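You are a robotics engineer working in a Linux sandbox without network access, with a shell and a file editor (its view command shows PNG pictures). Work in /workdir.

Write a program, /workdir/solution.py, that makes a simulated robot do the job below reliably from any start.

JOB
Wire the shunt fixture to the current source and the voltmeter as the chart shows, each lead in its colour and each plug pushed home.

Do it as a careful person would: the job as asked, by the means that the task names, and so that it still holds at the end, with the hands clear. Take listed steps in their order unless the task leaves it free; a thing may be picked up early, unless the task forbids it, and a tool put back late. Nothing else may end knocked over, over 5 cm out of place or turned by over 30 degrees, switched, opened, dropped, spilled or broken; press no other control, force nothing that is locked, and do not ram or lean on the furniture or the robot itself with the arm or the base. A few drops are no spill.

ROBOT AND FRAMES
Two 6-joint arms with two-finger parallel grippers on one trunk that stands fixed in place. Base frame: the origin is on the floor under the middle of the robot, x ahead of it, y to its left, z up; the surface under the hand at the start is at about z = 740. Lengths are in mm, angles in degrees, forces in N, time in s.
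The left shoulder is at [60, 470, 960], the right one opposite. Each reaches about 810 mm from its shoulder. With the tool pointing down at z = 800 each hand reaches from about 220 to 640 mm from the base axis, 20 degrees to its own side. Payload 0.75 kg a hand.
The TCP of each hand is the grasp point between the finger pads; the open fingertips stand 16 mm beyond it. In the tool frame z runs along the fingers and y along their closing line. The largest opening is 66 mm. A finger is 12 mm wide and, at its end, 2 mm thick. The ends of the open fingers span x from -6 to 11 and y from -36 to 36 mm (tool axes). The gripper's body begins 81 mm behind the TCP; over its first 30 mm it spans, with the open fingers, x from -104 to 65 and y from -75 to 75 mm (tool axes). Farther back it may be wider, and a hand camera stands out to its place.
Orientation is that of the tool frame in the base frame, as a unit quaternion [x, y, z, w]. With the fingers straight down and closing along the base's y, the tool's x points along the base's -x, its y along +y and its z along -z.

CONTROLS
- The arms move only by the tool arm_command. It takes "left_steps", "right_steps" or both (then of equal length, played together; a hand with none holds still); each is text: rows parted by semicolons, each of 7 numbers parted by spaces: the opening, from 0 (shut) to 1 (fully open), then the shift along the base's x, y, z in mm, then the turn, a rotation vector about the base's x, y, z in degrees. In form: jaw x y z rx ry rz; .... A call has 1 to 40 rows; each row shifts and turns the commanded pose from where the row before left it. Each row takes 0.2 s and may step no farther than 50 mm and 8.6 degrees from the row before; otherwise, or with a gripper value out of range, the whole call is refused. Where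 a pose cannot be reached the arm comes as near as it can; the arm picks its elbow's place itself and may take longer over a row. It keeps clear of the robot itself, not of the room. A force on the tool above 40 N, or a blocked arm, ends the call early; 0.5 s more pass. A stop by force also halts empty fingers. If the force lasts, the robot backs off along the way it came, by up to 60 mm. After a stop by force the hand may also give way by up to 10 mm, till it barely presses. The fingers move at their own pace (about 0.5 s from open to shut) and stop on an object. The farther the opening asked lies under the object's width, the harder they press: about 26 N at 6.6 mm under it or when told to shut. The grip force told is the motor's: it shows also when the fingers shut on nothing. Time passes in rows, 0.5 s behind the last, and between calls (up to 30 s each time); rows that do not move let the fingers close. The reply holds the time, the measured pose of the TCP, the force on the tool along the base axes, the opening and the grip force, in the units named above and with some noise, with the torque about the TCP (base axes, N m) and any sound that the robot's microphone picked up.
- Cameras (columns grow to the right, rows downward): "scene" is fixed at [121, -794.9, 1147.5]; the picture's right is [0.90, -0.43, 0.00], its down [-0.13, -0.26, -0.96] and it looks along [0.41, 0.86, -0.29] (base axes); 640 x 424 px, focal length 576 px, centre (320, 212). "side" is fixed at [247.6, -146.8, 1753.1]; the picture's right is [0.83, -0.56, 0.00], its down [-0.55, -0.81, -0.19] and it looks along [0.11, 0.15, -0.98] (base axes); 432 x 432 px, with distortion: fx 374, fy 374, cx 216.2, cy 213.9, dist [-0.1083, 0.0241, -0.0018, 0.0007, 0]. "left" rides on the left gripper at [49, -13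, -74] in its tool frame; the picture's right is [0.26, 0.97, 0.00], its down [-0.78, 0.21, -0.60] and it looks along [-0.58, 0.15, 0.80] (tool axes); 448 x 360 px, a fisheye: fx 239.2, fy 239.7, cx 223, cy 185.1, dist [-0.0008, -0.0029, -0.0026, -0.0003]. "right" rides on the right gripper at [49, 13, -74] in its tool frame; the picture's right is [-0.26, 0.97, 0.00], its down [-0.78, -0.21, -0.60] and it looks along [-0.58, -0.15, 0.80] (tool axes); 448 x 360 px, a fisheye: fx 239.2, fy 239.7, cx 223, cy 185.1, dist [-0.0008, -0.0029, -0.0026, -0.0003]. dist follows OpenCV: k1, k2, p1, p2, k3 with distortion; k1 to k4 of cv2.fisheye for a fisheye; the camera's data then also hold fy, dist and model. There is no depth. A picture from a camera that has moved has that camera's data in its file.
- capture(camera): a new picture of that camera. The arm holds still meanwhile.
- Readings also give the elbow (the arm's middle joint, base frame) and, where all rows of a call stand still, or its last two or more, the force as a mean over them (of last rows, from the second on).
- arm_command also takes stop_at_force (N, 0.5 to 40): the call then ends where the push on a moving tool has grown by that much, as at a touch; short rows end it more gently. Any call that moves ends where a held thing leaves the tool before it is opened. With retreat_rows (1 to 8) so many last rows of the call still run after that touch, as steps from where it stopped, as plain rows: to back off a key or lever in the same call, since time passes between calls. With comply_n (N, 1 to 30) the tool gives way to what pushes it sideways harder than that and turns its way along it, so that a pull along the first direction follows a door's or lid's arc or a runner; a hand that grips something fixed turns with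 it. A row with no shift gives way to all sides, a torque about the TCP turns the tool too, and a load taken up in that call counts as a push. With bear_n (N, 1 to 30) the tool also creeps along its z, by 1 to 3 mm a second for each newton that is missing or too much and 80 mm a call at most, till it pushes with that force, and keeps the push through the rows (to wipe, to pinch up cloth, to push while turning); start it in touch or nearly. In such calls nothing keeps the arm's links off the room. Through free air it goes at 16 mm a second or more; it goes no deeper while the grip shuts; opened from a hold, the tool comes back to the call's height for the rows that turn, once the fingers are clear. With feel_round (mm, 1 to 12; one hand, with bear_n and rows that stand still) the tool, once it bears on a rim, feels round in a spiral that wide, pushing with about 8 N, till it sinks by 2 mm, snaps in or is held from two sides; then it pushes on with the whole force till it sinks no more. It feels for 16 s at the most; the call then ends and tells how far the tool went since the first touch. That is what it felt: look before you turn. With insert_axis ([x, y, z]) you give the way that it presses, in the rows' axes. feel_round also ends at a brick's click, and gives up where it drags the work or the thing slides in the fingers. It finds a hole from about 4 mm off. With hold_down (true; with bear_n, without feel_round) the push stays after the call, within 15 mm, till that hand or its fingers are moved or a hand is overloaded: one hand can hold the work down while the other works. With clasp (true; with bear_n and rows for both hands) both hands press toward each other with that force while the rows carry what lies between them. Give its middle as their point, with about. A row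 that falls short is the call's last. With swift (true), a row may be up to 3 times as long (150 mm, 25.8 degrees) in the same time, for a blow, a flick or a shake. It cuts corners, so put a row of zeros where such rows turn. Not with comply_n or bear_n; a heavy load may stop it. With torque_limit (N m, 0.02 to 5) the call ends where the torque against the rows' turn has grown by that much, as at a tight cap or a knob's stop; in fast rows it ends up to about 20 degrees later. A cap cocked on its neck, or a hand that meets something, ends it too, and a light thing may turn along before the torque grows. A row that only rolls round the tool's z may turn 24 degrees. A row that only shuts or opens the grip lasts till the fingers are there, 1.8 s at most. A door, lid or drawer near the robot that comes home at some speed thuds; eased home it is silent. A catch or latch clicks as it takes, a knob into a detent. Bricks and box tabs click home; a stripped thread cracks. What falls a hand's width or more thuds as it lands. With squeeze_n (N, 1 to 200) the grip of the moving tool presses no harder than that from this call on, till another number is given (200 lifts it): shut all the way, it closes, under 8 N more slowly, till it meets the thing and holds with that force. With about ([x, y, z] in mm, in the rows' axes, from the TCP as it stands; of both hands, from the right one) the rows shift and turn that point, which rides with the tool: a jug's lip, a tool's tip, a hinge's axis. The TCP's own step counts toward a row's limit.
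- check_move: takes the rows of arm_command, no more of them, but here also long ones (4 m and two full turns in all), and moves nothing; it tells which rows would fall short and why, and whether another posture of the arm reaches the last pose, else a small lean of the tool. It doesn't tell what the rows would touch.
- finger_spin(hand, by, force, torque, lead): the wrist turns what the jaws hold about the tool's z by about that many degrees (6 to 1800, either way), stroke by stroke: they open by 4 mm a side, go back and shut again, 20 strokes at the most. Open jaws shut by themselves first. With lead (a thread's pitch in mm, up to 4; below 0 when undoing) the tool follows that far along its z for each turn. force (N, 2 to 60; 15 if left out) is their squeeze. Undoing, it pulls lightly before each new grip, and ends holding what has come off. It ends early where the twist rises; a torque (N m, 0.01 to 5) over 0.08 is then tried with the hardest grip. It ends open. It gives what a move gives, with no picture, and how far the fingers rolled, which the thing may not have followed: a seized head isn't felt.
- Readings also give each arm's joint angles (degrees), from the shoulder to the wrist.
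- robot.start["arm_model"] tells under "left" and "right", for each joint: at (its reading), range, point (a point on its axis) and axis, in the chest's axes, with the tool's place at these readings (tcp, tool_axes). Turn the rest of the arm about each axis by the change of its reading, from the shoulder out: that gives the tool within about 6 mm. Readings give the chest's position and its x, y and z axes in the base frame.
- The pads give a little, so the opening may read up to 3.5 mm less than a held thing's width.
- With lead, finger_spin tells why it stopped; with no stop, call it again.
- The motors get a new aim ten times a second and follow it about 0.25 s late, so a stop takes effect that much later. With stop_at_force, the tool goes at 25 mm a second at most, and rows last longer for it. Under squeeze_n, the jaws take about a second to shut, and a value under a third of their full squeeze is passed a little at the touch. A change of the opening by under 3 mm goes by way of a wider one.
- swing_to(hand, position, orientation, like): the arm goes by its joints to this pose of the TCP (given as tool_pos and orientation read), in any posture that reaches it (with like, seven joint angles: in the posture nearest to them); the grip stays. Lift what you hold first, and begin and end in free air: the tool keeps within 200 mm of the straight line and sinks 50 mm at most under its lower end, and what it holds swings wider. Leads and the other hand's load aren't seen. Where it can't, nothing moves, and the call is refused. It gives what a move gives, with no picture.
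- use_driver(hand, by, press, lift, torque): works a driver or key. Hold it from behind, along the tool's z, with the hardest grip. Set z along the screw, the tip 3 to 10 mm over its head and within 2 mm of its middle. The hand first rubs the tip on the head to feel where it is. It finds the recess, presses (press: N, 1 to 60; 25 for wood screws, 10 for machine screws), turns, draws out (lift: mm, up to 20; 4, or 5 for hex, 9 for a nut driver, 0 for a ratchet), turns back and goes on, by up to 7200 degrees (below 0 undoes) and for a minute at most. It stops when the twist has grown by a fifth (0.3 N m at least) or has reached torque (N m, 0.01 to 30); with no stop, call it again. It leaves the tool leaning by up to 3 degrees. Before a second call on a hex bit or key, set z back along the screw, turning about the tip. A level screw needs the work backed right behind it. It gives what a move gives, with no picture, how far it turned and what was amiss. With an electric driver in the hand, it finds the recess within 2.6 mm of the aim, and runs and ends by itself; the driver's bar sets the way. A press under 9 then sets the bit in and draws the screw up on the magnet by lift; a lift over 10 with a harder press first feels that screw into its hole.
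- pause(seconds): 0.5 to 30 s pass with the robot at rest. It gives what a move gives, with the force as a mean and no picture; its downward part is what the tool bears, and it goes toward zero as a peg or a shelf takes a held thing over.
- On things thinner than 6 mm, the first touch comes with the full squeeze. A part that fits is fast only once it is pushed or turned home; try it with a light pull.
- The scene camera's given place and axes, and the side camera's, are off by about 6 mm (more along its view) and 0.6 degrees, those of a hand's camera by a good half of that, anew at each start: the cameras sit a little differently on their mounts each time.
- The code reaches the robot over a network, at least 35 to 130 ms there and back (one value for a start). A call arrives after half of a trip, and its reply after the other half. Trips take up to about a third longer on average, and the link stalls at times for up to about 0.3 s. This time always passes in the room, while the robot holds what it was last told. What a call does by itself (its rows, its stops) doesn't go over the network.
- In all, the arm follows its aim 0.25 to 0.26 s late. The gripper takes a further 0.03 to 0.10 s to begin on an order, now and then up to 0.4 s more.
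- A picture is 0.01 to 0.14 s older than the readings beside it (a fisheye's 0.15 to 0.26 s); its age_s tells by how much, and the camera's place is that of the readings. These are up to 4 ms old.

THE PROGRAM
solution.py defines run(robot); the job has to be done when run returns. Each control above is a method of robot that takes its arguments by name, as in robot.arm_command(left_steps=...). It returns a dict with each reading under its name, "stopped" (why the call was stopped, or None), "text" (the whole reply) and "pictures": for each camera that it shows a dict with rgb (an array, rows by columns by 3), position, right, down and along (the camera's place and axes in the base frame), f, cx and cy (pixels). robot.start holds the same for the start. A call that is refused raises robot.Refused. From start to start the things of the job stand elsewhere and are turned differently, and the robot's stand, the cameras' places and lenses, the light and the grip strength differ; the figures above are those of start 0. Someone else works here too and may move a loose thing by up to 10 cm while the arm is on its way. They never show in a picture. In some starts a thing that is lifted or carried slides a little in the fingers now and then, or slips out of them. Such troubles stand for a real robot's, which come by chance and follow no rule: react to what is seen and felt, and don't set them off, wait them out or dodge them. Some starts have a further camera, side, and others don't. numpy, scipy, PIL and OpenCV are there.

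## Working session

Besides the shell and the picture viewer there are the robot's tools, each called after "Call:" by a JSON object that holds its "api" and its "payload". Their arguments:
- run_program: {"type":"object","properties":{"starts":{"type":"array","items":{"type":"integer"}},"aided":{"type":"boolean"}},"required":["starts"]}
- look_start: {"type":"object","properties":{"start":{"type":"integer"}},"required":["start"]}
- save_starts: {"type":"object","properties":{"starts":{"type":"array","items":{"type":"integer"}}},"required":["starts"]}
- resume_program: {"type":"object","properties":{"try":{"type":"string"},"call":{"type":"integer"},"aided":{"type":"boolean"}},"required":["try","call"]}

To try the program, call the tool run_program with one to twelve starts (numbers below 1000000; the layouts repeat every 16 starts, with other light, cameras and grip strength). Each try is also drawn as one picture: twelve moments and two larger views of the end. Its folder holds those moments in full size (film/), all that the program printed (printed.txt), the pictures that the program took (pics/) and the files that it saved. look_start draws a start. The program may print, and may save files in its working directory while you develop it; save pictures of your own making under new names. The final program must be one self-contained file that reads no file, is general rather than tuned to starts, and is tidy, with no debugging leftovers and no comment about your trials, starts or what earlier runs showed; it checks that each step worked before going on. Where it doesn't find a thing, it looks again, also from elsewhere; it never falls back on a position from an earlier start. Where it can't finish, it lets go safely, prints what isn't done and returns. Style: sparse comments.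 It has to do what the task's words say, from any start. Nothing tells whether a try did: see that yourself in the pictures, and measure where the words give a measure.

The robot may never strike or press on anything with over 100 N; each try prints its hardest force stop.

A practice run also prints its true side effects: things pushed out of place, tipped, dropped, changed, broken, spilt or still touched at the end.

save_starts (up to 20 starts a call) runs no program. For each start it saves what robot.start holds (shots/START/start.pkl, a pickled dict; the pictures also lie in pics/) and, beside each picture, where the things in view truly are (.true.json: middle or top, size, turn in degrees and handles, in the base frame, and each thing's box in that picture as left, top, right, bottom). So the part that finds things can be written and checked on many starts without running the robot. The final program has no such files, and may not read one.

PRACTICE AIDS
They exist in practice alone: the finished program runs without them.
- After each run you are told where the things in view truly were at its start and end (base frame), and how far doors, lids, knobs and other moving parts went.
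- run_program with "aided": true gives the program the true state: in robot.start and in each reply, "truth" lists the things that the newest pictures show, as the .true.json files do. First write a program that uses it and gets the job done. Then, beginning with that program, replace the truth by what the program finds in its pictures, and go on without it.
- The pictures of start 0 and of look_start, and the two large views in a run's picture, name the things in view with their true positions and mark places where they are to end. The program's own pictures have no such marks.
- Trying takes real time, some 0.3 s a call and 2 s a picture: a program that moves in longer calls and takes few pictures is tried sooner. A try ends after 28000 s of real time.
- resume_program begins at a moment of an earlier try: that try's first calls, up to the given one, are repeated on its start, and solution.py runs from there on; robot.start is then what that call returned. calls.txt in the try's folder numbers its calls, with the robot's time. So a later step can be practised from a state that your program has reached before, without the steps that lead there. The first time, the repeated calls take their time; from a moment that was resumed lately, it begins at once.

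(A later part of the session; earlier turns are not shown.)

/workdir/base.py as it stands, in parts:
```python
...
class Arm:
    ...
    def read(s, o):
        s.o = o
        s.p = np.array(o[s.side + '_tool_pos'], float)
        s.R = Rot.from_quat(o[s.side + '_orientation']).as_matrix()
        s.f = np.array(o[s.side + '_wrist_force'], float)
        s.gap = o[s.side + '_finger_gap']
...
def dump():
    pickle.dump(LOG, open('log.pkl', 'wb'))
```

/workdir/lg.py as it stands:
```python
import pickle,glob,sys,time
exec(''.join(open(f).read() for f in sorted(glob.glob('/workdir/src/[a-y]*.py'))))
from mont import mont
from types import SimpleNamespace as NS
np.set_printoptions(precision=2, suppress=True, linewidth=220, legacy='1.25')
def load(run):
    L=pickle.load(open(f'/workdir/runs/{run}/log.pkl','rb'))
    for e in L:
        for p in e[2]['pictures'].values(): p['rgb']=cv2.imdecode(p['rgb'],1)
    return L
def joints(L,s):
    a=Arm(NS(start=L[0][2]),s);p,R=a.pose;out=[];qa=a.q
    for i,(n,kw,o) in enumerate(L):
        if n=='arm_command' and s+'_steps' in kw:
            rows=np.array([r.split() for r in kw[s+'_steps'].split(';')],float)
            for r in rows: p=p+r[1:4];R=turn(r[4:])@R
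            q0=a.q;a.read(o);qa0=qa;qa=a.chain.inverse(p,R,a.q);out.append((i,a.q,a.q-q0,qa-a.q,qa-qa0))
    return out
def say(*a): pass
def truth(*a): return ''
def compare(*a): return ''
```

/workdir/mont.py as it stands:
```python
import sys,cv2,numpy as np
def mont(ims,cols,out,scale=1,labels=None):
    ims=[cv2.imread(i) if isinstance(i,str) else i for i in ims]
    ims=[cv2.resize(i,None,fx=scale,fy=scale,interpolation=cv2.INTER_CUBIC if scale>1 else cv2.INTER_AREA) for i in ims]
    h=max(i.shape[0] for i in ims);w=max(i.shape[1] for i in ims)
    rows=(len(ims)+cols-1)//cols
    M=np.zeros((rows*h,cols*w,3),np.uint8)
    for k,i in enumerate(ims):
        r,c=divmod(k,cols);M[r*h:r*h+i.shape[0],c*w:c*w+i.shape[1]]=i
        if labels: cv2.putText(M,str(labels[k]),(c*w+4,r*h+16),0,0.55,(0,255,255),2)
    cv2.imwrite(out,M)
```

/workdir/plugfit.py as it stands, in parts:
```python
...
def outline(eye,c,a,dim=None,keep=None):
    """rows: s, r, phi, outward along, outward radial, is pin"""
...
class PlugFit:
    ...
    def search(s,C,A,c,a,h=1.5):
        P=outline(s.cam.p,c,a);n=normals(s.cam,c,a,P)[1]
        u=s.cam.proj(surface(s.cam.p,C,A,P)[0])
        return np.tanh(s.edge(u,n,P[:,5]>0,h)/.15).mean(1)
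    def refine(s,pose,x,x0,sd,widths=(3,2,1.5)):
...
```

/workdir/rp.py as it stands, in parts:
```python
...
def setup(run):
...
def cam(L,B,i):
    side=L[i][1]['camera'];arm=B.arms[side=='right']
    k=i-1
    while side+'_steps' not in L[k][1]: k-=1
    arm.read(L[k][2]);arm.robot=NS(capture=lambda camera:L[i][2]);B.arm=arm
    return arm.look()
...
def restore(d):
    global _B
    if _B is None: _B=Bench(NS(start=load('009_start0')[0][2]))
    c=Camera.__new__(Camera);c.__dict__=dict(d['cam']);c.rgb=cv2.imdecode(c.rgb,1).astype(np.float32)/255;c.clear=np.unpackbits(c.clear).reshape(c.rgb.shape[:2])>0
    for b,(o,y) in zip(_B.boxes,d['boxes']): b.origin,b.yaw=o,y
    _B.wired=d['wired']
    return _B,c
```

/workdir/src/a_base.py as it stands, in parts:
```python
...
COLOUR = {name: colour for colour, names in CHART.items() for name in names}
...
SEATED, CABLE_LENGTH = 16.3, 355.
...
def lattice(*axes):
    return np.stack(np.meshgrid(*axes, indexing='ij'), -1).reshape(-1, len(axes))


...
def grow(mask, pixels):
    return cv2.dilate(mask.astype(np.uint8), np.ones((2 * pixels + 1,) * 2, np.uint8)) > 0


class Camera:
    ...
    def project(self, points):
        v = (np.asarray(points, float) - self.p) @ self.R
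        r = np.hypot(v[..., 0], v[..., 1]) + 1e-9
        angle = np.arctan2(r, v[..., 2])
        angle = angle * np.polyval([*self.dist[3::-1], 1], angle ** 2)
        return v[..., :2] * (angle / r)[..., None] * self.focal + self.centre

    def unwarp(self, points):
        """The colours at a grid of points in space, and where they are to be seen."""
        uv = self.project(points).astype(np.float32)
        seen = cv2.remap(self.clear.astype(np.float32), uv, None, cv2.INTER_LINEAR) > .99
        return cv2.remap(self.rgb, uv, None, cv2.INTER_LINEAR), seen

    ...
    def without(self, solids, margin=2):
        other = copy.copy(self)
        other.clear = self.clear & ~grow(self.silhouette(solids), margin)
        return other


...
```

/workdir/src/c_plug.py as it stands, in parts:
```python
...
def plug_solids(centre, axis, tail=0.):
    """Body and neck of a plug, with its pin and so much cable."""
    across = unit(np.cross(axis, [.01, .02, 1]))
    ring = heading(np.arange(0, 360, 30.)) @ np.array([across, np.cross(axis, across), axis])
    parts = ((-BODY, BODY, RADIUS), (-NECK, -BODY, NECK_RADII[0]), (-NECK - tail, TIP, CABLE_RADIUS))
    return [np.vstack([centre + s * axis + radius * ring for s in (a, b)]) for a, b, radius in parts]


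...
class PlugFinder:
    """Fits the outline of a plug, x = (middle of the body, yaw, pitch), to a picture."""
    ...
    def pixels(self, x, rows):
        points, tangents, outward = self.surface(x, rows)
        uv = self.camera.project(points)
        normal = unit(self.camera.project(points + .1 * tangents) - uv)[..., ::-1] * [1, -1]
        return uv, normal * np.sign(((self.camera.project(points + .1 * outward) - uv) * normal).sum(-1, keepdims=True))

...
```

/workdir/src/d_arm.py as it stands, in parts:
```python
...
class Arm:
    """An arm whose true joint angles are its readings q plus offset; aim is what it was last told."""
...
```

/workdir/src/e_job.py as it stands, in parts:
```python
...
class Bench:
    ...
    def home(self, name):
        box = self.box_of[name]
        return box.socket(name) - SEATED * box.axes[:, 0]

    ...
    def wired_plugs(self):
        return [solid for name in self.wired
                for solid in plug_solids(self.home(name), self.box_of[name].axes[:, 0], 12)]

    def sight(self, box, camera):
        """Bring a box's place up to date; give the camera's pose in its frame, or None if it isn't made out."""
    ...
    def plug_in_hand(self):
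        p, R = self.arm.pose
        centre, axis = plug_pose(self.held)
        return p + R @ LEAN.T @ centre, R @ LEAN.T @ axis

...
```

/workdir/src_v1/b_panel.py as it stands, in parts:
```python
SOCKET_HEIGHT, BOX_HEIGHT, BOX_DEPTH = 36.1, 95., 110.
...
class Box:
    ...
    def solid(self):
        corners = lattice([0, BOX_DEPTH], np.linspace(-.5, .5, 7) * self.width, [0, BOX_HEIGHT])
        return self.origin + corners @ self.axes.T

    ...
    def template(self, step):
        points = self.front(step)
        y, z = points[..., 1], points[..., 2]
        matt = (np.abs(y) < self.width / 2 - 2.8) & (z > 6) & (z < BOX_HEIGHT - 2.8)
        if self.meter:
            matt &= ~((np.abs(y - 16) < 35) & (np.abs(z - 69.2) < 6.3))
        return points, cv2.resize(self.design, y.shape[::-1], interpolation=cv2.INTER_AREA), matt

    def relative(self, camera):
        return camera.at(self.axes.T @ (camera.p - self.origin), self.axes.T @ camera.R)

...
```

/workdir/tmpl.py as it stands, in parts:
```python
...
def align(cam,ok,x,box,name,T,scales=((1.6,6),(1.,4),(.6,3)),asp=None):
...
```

View /workdir/v/a.png

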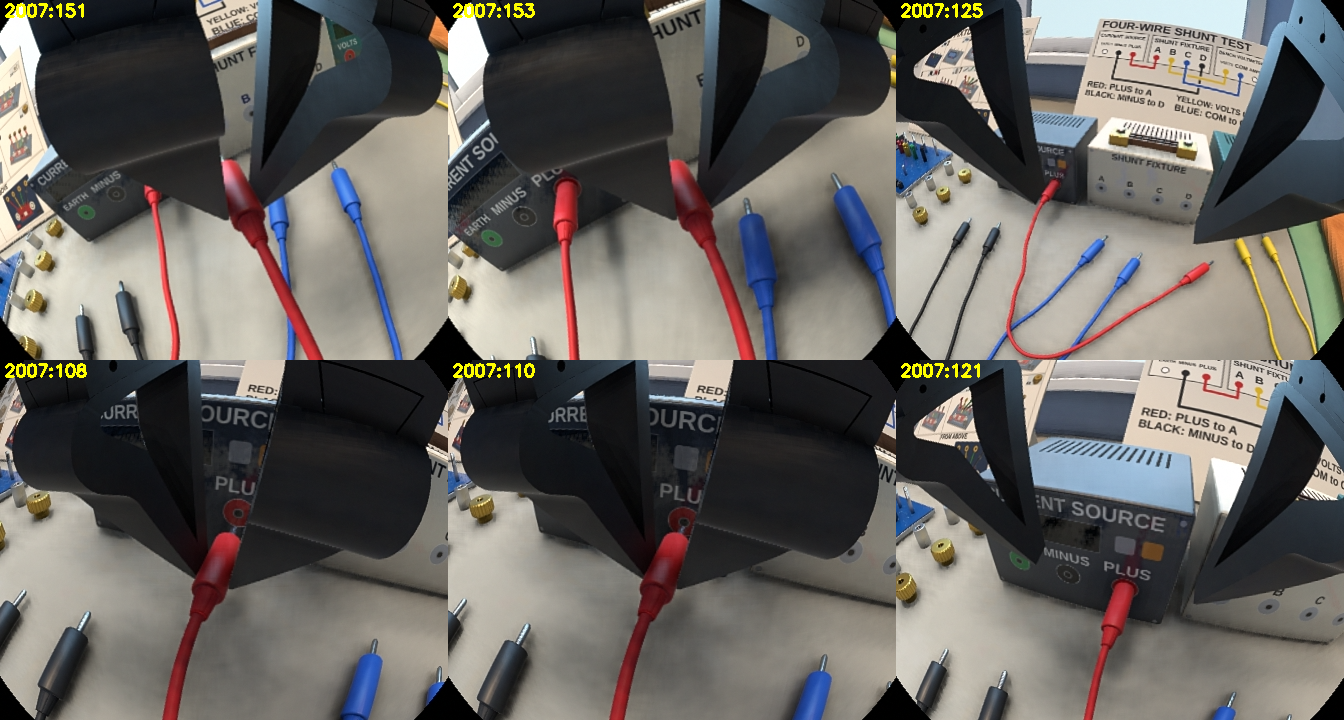

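```bash
cd /workdir && cat > t57.py <<'EOF'
from rp import *
L,B,out=setup('023_start2007'); B.prepared=True; B.wired={'PLUS'}
print([ (a.side,a.mount.p) for a in B.arms])
box=B.box_of['A']; ims=[]
print([l for l in out.splitlines() if re.match(r'15[13] held',l)])
for i in (151,153):
    c=cam(L,B,i); B.held=np.array(re.search(r'^%d held \[(.*?)\]'%i,out,re.M)[1].split(),float)
    c=c.without(plug_solids(*B.plug_in_hand(), tail=40) + B.wired_plugs(), 3)
    g=box.relative(c)
    for bl in ((2.5,1.4,.7),(1.4,.7),(.7,)):
        s,m=box.align(g,3,.7,slide=3,blurs=bl); print(i,bl,m,s.p-g.p)
    for step in (1.5,.84,.5):
        pts,des,matt=box.template(step); rgb,seen=g.unwarp(pts); print(step,(seen&matt).sum()*step**2,(~grow(~(seen&matt),1)).sum()*step**2)
    ims+= [(c.rgb*(.4+.6*c.clear[...,None])*255).astype(np.uint8)[::-1,::-1].copy(), cv2.resize((np.vstack([rgb*(.4+.6*seen[...,None]),des*(.4+.6*seen[...,None])])*255).astype(np.uint8),(448,360))]
mont(ims,2,'v/a.png',1.3,['']*4)
EOF
python3 t57.py; cat > t58.py <<'EOF'
from lg import *
import re
rows={}
for f in sorted(glob.glob('runs/0{14,16,17,18,20,23}_start*/out.txt'.replace('{14,16,17,18,20,23}','[12]?'))):
    run=f.split('/')[1]
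    if int(run[:3])<14: continue
    out=open(f).read()
    try: L=pickle.load(open(f.replace('out.txt','log.pkl'),'rb'))
    except Exception: continue
    s=L[0][2]; del L
    for p in s['pictures'].values(): p['rgb']=cv2.imdecode(p['rgb'],1)
    for side in('left','right'):
        m=re.findall(r'mount %s \[(.*?)\] \[(.*?)\] ([\d.]+)'%side,out)
        if not m: continue
        a=Arm(NS(start=s),side); d=np.array(m[-1][0].split(),float)
        rows[(int(run.split('start')[1]),side)]=np.r_[a.mount.p*[1,-a.sign,1],(a.mount.p+d)*[1,-a.sign,1],a.mount.focal[0],float(m[-1][2]),len(m)]
A=np.array(list(rows.values())); print(len(A)); print(A.mean(0));print(A.std(0));print(A.min(0));print(A.max(0))
for k in sorted(rows,key=lambda k:-rows[k][4])[:8]: print(k,rows[k])
pickle.dump(rows,open('mounts.pkl','wb'))
EOF
python3 t58.py
```

```text
[('left', array([ 45.23, -14.16, -69.65])), ('right', array([ 46.56,  17.62, -66.8 ]))]
['151 held [  4.34  -0.08 -12.33   0.37   0.2 ] 0.87', '151 held fresh [  4.48  -0.12 -12.46   0.46   0.53] 0.86', '153 held [  4.3   -0.13 -12.36   0.31   0.53] 0.88']
151 (2.5, 1.4, 0.7) 0.89735997 [0.4  1.66 0.49]
151 (1.4, 0.7) 0.89742494 [0.4  1.64 0.49]
151 (0.7,) 0.89749277 [0.4  1.65 0.49]
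1.5 2655.0 2236.5
0.84 2681.2799999999997 2435.0255999999995
0.5 2661.0 2507.75
153 (2.5, 1.4, 0.7) 0.0 [0. 0. 0.]
153 (1.4, 0.7) 0.8907972 [-0.58 -0.67  0.63]
153 (0.7,) 0.8978081 [-0.12 -0.38  0.75]
1.5 2013.75 1622.25
0.84 2040.5951999999997 1811.2751999999998
0.5 2019.75 1877.75
94
[ 48.68  12.73 -74.36  48.86  13.29 -74.32 239.2    0.98   1.  ]
[0.71 0.76 0.59 2.73 2.01 3.91 0.   0.02 0.  ]
[ 47.15  11.41 -75.4   41.     8.12 -83.17 239.2    0.88   1.  ]
[ 49.89  14.36 -73.51  54.43  17.83 -64.9  239.2    1.     1.  ]
(22, 'left') [ 49.24  12.56 -73.59  48.65  17.83 -78.65 239.2    0.97   1.  ]
(26, 'right') [ 49.8   13.4  -75.07  50.51  17.79 -75.77 239.2    1.     1.  ]
(2007, 'right') [ 48.26  11.94 -75.35  46.56  17.62 -66.8  239.2    0.97   1.  ]
(27, 'right') [ 49.35  12.94 -75.14  49.41  17.04 -75.   239.2    1.     1.  ]
(34, 'left') [ 49.13  14.26 -73.91  51.77  16.94 -77.86 239.2    0.99   1.  ]
(50, 'left') [ 49.41  13.86 -73.71  46.72  16.75 -75.47 239.2    0.99   1.  ]
(86, 'right') [ 49.17  12.71 -74.57  54.01  16.48 -79.58 239.2    0.99   1.  ]
(54, 'left') [ 49.39  13.01 -73.97  52.73  16.46 -73.98 239.2    0.99   1.  ]
```

View /workdir/v/a.png

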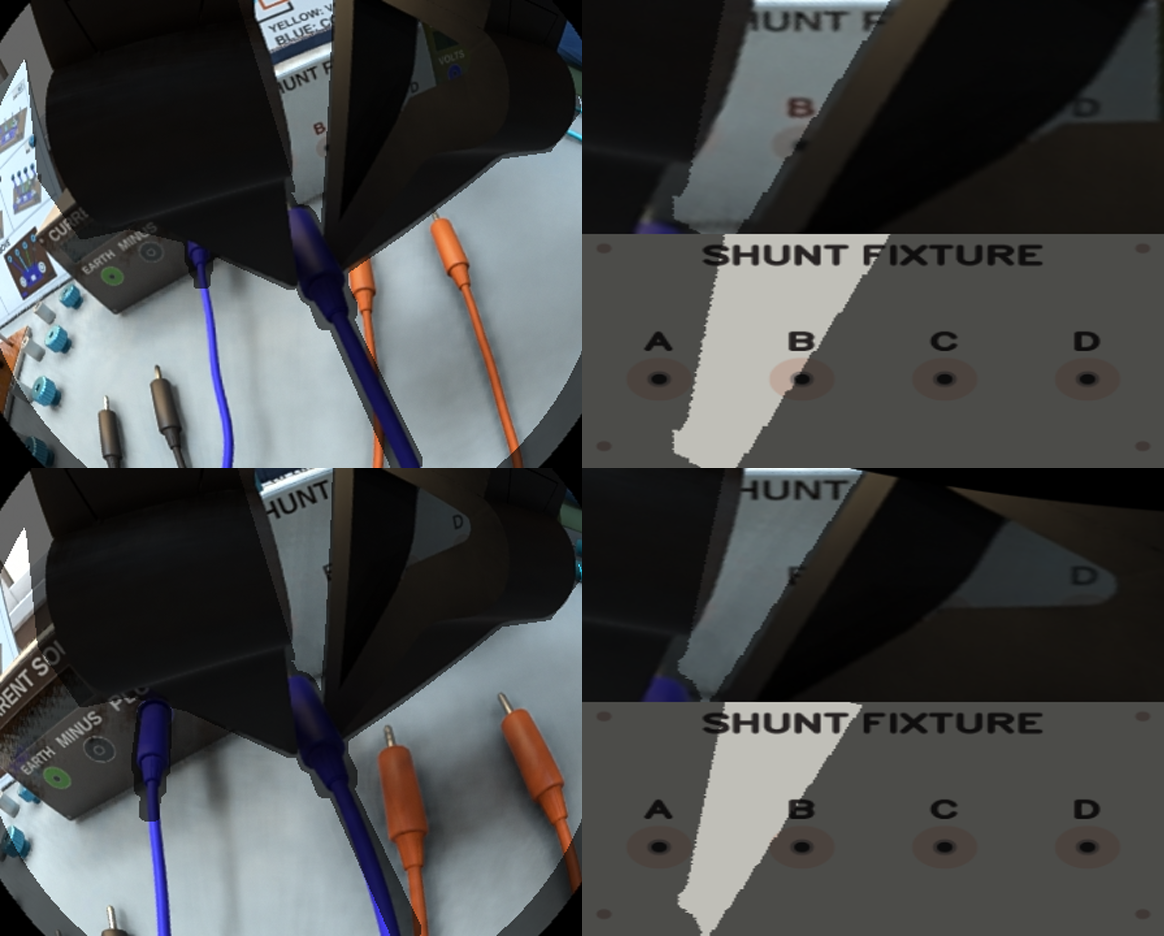

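```bash
cd /workdir && cat > mk_ck.py <<'EOF'
from rp import *
def pack(c):
    d=dict(c.__dict__); d['rgb']=cv2.imencode('.png',(c.rgb*255).round().astype(np.uint8))[1]; d['clear']=np.packbits(c.clear); return d
CK=[];AP=[]
for f in sorted(glob.glob('runs/0??_start*/log.pkl')):
    run=f.split('/')[1]
    if int(run[:3])<16: continue
    try: L,B,out=setup(run)
    except Exception as e: print(run,e); continue
    B.prepared=True; name=None; held=None
    for l in out.splitlines():
        if m:=re.match(r'(\d+) sight ([A-Z ]+) \S+ (\S+) \[(.*?)\] (\S+)',l):
            b=[b for b in B.boxes if b.title==m[2]][0]
            if float(m[3])>.72: b.origin=b.origin+np.array(m[4].split(),float); b.yaw+=float(m[5])
        if m:=re.match(r'(\d+) ===== (\w+)',l): name=m[2]
        if m:=re.match(r'(\d+) held \[(.*?)\]',l): held=np.array(m[2].split(),float)
        if m:=re.match(r'(\d+) approach (\d+) roll (\S+) match (\S+) .*mouth \[(.*?)\]',l):
            c=cam(L,B,int(m[1])); B.held=held
            c=c.without(plug_solids(*B.plug_in_hand(), tail=40) + B.wired_plugs(), 3)
            AP.append(dict(run=run,i=int(m[1]),name=name,dist=int(m[2]),match=float(m[4]),mouth=np.array(m[5].split(),float),cam=pack(c),boxes=[(b.origin,b.yaw) for b in B.boxes],wired=set(B.wired),side=B.arm.side)) if int(m[2])>20 and int(run[:3])>17 else 0
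        if m:=re.match(r'(\d+) check (\w+) \[(.*?)\] (\S+) T \[(.*?)\]',l):
            B.wired.add(m[2]); c=cam(L,B,int(m[1]))
            if m[2] in('MINUS','PLUS','D') or int(run[:3])==20 or float(m[5].split()[0])<-16:
                CK.append(dict(run=run,i=int(m[1]),name=m[2],x=np.array(m[3].split(),float),q=float(m[4]),T=np.array(m[5].split(),float),cam=pack(c),boxes=[(b.origin,b.yaw) for b in B.boxes],wired=set(B.wired)))
    del L
pickle.dump(CK,open('/tmp/ck.pkl','wb'));pickle.dump(AP,open('/tmp/ap.pkl','wb'));print(len(CK),len(AP))
EOF
time python3 mk_ck.py; cat > t59.py <<'EOF'
from rp import *
CK=pickle.load(open('/tmp/ck.pkl','rb'))
M=sorted([d for d in CK if d['name']=='MINUS'],key=lambda d:d['q'])
ims=[];lab=[]
for d in M[:3]+M[40:42]+M[-1:]:
    B,c=restore(d);box=B.box_of['MINUS'];seen=B.sight(box,c)
    f=PlugFinder(seen,'black');home=np.array([-SEATED,0,SOCKET_HEIGHT,0,0])
    u,v=seen.project(home[:3]).astype(int);S=3
    im=cv2.resize(np.clip(c.rgb**.7*255,0,255).astype(np.uint8),None,fx=S,fy=S,interpolation=cv2.INTER_CUBIC)
    for x,col in((home+[.5,0,0,0,0],(0,255,0)),(home+d['x'],(255,0,0))):
        for p in f.pixels(x,f.outline(x))[0]: cv2.circle(im,tuple(((p+.5)*S-.5).round().astype(int)),1,col,-1)
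    ims.append(im[max(v-85,0)*S:(v+65)*S,(u-75)*S:(u+75)*S][::-1,::-1].copy());lab.append('%s %.2f'%(d['run'],d['q']))
mont(ims,3,'v/a.png',1,lab)
EOF
python3 t59.py
```

```text
424 389
real	0m35.956s
user	0m35.277s
sys	0m0.811s
```

View /workdir/v/a.png

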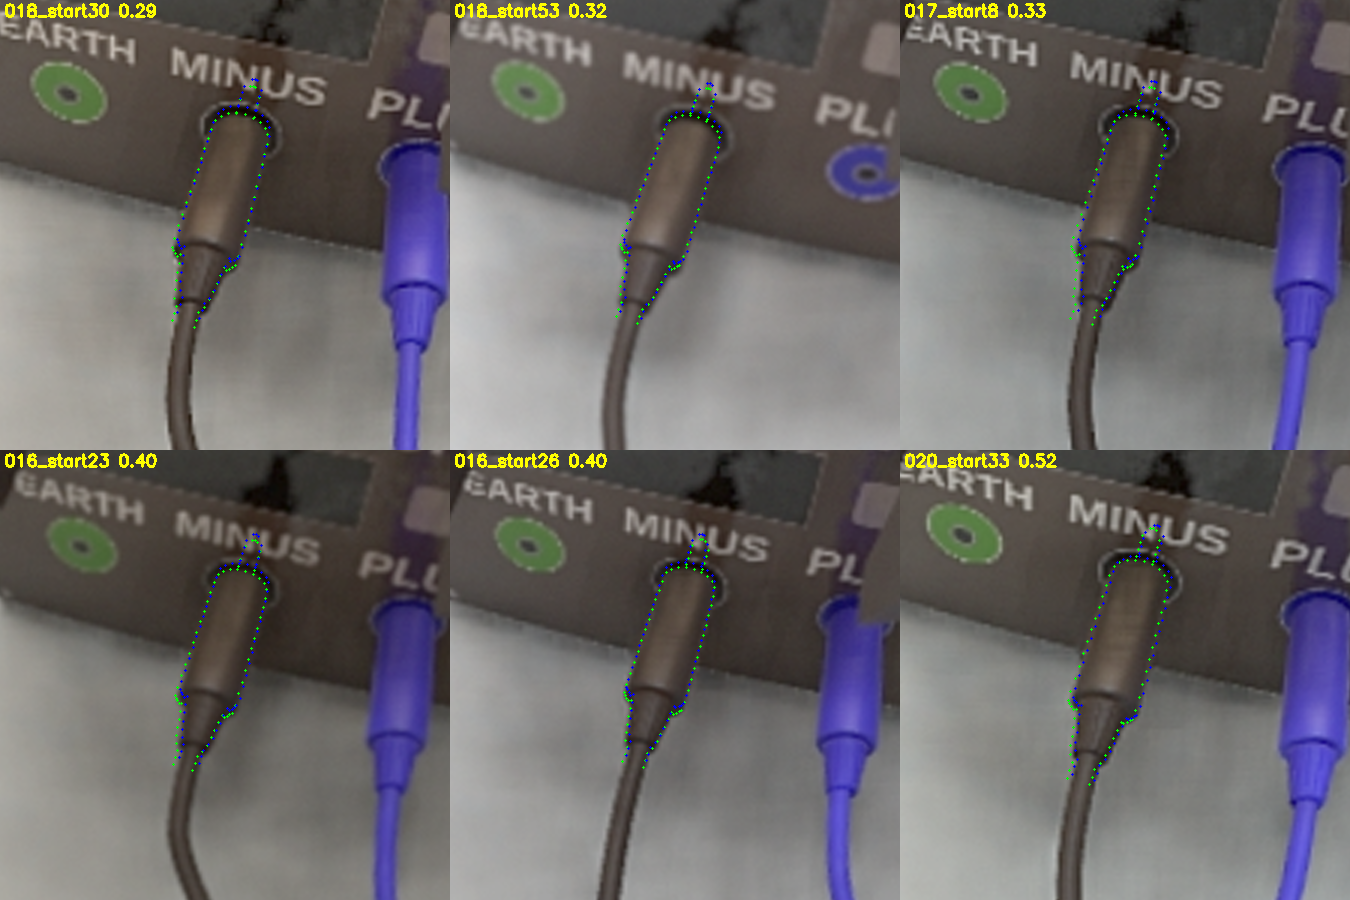

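```bash
cd /workdir && cat > t60.py <<'EOF'
from rp import *
CK=pickle.load(open('/tmp/ck.pkl','rb'))
def fit(seen,box,name,hide,dx=0):
    f=PlugFinder(seen.without([(box.solid()-box.origin)@box.axes],1) if hide else seen,COLOUR[name])
    home=np.array([-SEATED+dx,box.sockets[name],SOCKET_HEIGHT,0,0])
    x=f.search(home,lattice(np.arange(-12,2.1,.5),[-.5,0,.5],[0],[0],[0]))
    x,q=f.refine(x,home,(10,.4,.2,1,.5)); return x[0]+SEATED,q
R=collections.defaultdict(list)
for d in CK:
    if d['name'] not in('MINUS','PLUS'): continue
    B,c=restore(d);box=B.box_of['MINUS'];seen=B.sight(box,c)
    if not seen: print('nosight',d['run']);continue
    key=(d['name'],'MINUS' in d['wired'])
    R[key].append([*fit(seen,box,'MINUS',0),*fit(seen,box,'MINUS',1),*fit(seen,box,'MINUS',1,5),d['T'][0]])
for k,v in R.items():
    v=np.array(v);print(k,len(v));print(np.percentile(v,[0,2,10,50,90,100],axis=0))
v=np.array(R[('MINUS',True)]);print(np.corrcoef(v[:,[0,2,6]].T))
for n in COLOUR: print(n,np.percentile([d['q'] for d in CK if d['name']==n],[0,10,50]))
EOF
time python3 t60.py
```

```text
('MINUS', True) 96
[[ -0.48   0.29  -0.99   0.49  -0.98   0.49 -16.1 ]
 [  0.32   0.33  -0.7    0.57  -0.69   0.57 -15.56]
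 [  1.2    0.36  -0.37   0.68  -0.36   0.68 -15.  ]
 [  1.99   0.4    0.17   0.69   0.17   0.69 -14.  ]
 [  2.36   0.48   0.73   0.77   0.72   0.77 -14.  ]
 [  2.58   0.52   1.01   0.81   1.01   0.81 -13.9 ]]
('PLUS', True) 59
[[  1.27   0.24 -10.23   0.09  -0.76   0.07 -15.4 ]
 [  1.35   0.38  -0.77   0.58  -0.74   0.58 -15.38]
 [  1.49   0.49  -0.56   0.59  -0.29   0.59 -15.  ]
 [  1.86   0.55   0.36   0.69   0.38   0.69 -14.  ]
 [  2.3    0.6    0.81   0.8    0.84   0.8  -13.64]
 [  2.58   0.66   1.03   0.8    2.76   0.8  -13.1 ]]
('PLUS', False) 38
[[  2.22   0.13 -11.59   0.02   4.91   0.02 -18.4 ]
 [  2.27   0.13 -10.91   0.02   5.02   0.02 -16.18]
 [  2.35   0.14  -9.1    0.02   5.42   0.03 -14.79]
 [  2.51   0.17   1.73   0.03   7.01   0.04 -14.  ]
 [  2.75   0.2    4.3    0.05   8.06   0.05 -13.1 ]
 [  2.89   0.21   5.27   0.05   8.82   0.05 -13.1 ]]
[[ 1.   -0.29 -0.07]
 [-0.29  1.    0.65]
 [-0.07  0.65  1.  ]]
PLUS [0.63 0.79 0.83]
A [0.78 0.79 0.82]
C [0.07 0.49 0.81]
COM [0.79 0.81 0.85]
B [0.79 0.81 0.83]
VOLTS [0.14 0.81 0.85]
MINUS [0.29 0.36 0.4 ]
D [0.67 0.75 0.79]
real	0m30.916s
user	0m40.700s
sys	0m0.155s
```

Call:
{"api": "save_starts", "payload": {"starts": [3000,3001,3002,3003,3004,3005,3006,3007,3008,3009,3010,3011,3012,3013,3014,3015,3016,3017,2004,2007]}}

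```text
shots/3000: start.pkl, pics/000_scene.true.json, pics/000_right.true.json, pics/000_left.true.json, pics/000_side.true.json
shots/3001: start.pkl, pics/000_scene.true.json, pics/000_right.true.json, pics/000_left.true.json, pics/000_side.true.json
shots/3002: start.pkl, pics/000_scene.true.json, pics/000_right.true.json, pics/000_left.true.json, pics/000_side.true.json
shots/3003: start.pkl, pics/000_scene.true.json, pics/000_right.true.json, pics/000_left.true.json, pics/000_side.true.json
shots/3004: start.pkl, pics/000_scene.true.json, pics/000_right.true.json, pics/000_left.true.json, pics/000_side.true.json
shots/3005: start.pkl, pics/000_scene.true.json, pics/000_right.true.json, pics/000_left.true.json, pics/000_side.true.json
shots/3006: start.pkl, pics/000_scene.true.json, pics/000_right.true.json, pics/000_left.true.json, pics/000_side.true.json
shots/3007: start.pkl, pics/000_scene.true.json, pics/000_right.true.json, pics/000_left.true.json, pics/000_side.true.json
shots/3008: start.pkl, pics/000_scene.true.json, pics/000_right.true.json, pics/000_left.true.json, pics/000_side.true.json
shots/3009: start.pkl, pics/000_scene.true.json, pics/000_right.true.json, pics/000_left.true.json, pics/000_side.true.json
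shots/3010: start.pkl, pics/000_scene.true.json, pics/000_right.true.json, pics/000_left.true.json, pics/000_side.true.json
shots/3011: start.pkl, pics/000_scene.true.json, pics/000_right.true.json, pics/000_left.true.json, pics/000_side.true.json
shots/3012: start.pkl, pics/000_scene.true.json, pics/000_right.true.json, pics/000_left.true.json, pics/000_side.true.json
shots/3013: start.pkl, pics/000_scene.true.json, pics/000_right.true.json, pics/000_left.true.json, pics/000_side.true.json
shots/3014: start.pkl, pics/000_scene.true.json, pics/000_right.true.json, pics/000_left.true.json, pics/000_side.true.json
shots/3015: start.pkl, pics/000_scene.true.json, pics/000_right.true.json, pics/000_left.true.json, pics/000_side.true.json
shots/3016: start.pkl, pics/000_scene.true.json, pics/000_right.true.json, pics/000_left.true.json, pics/000_side.true.json
shots/3017: start.pkl, pics/000_scene.true.json, pics/000_right.true.json, pics/000_left.true.json, pics/000_side.true.json
shots/2004: start.pkl, pics/000_scene.true.json, pics/000_right.true.json, pics/000_left.true.json, pics/000_side.true.json
shots/2007: start.pkl, pics/000_scene.true.json, pics/000_right.true.json, pics/000_left.true.json, pics/000_side.true.json
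```

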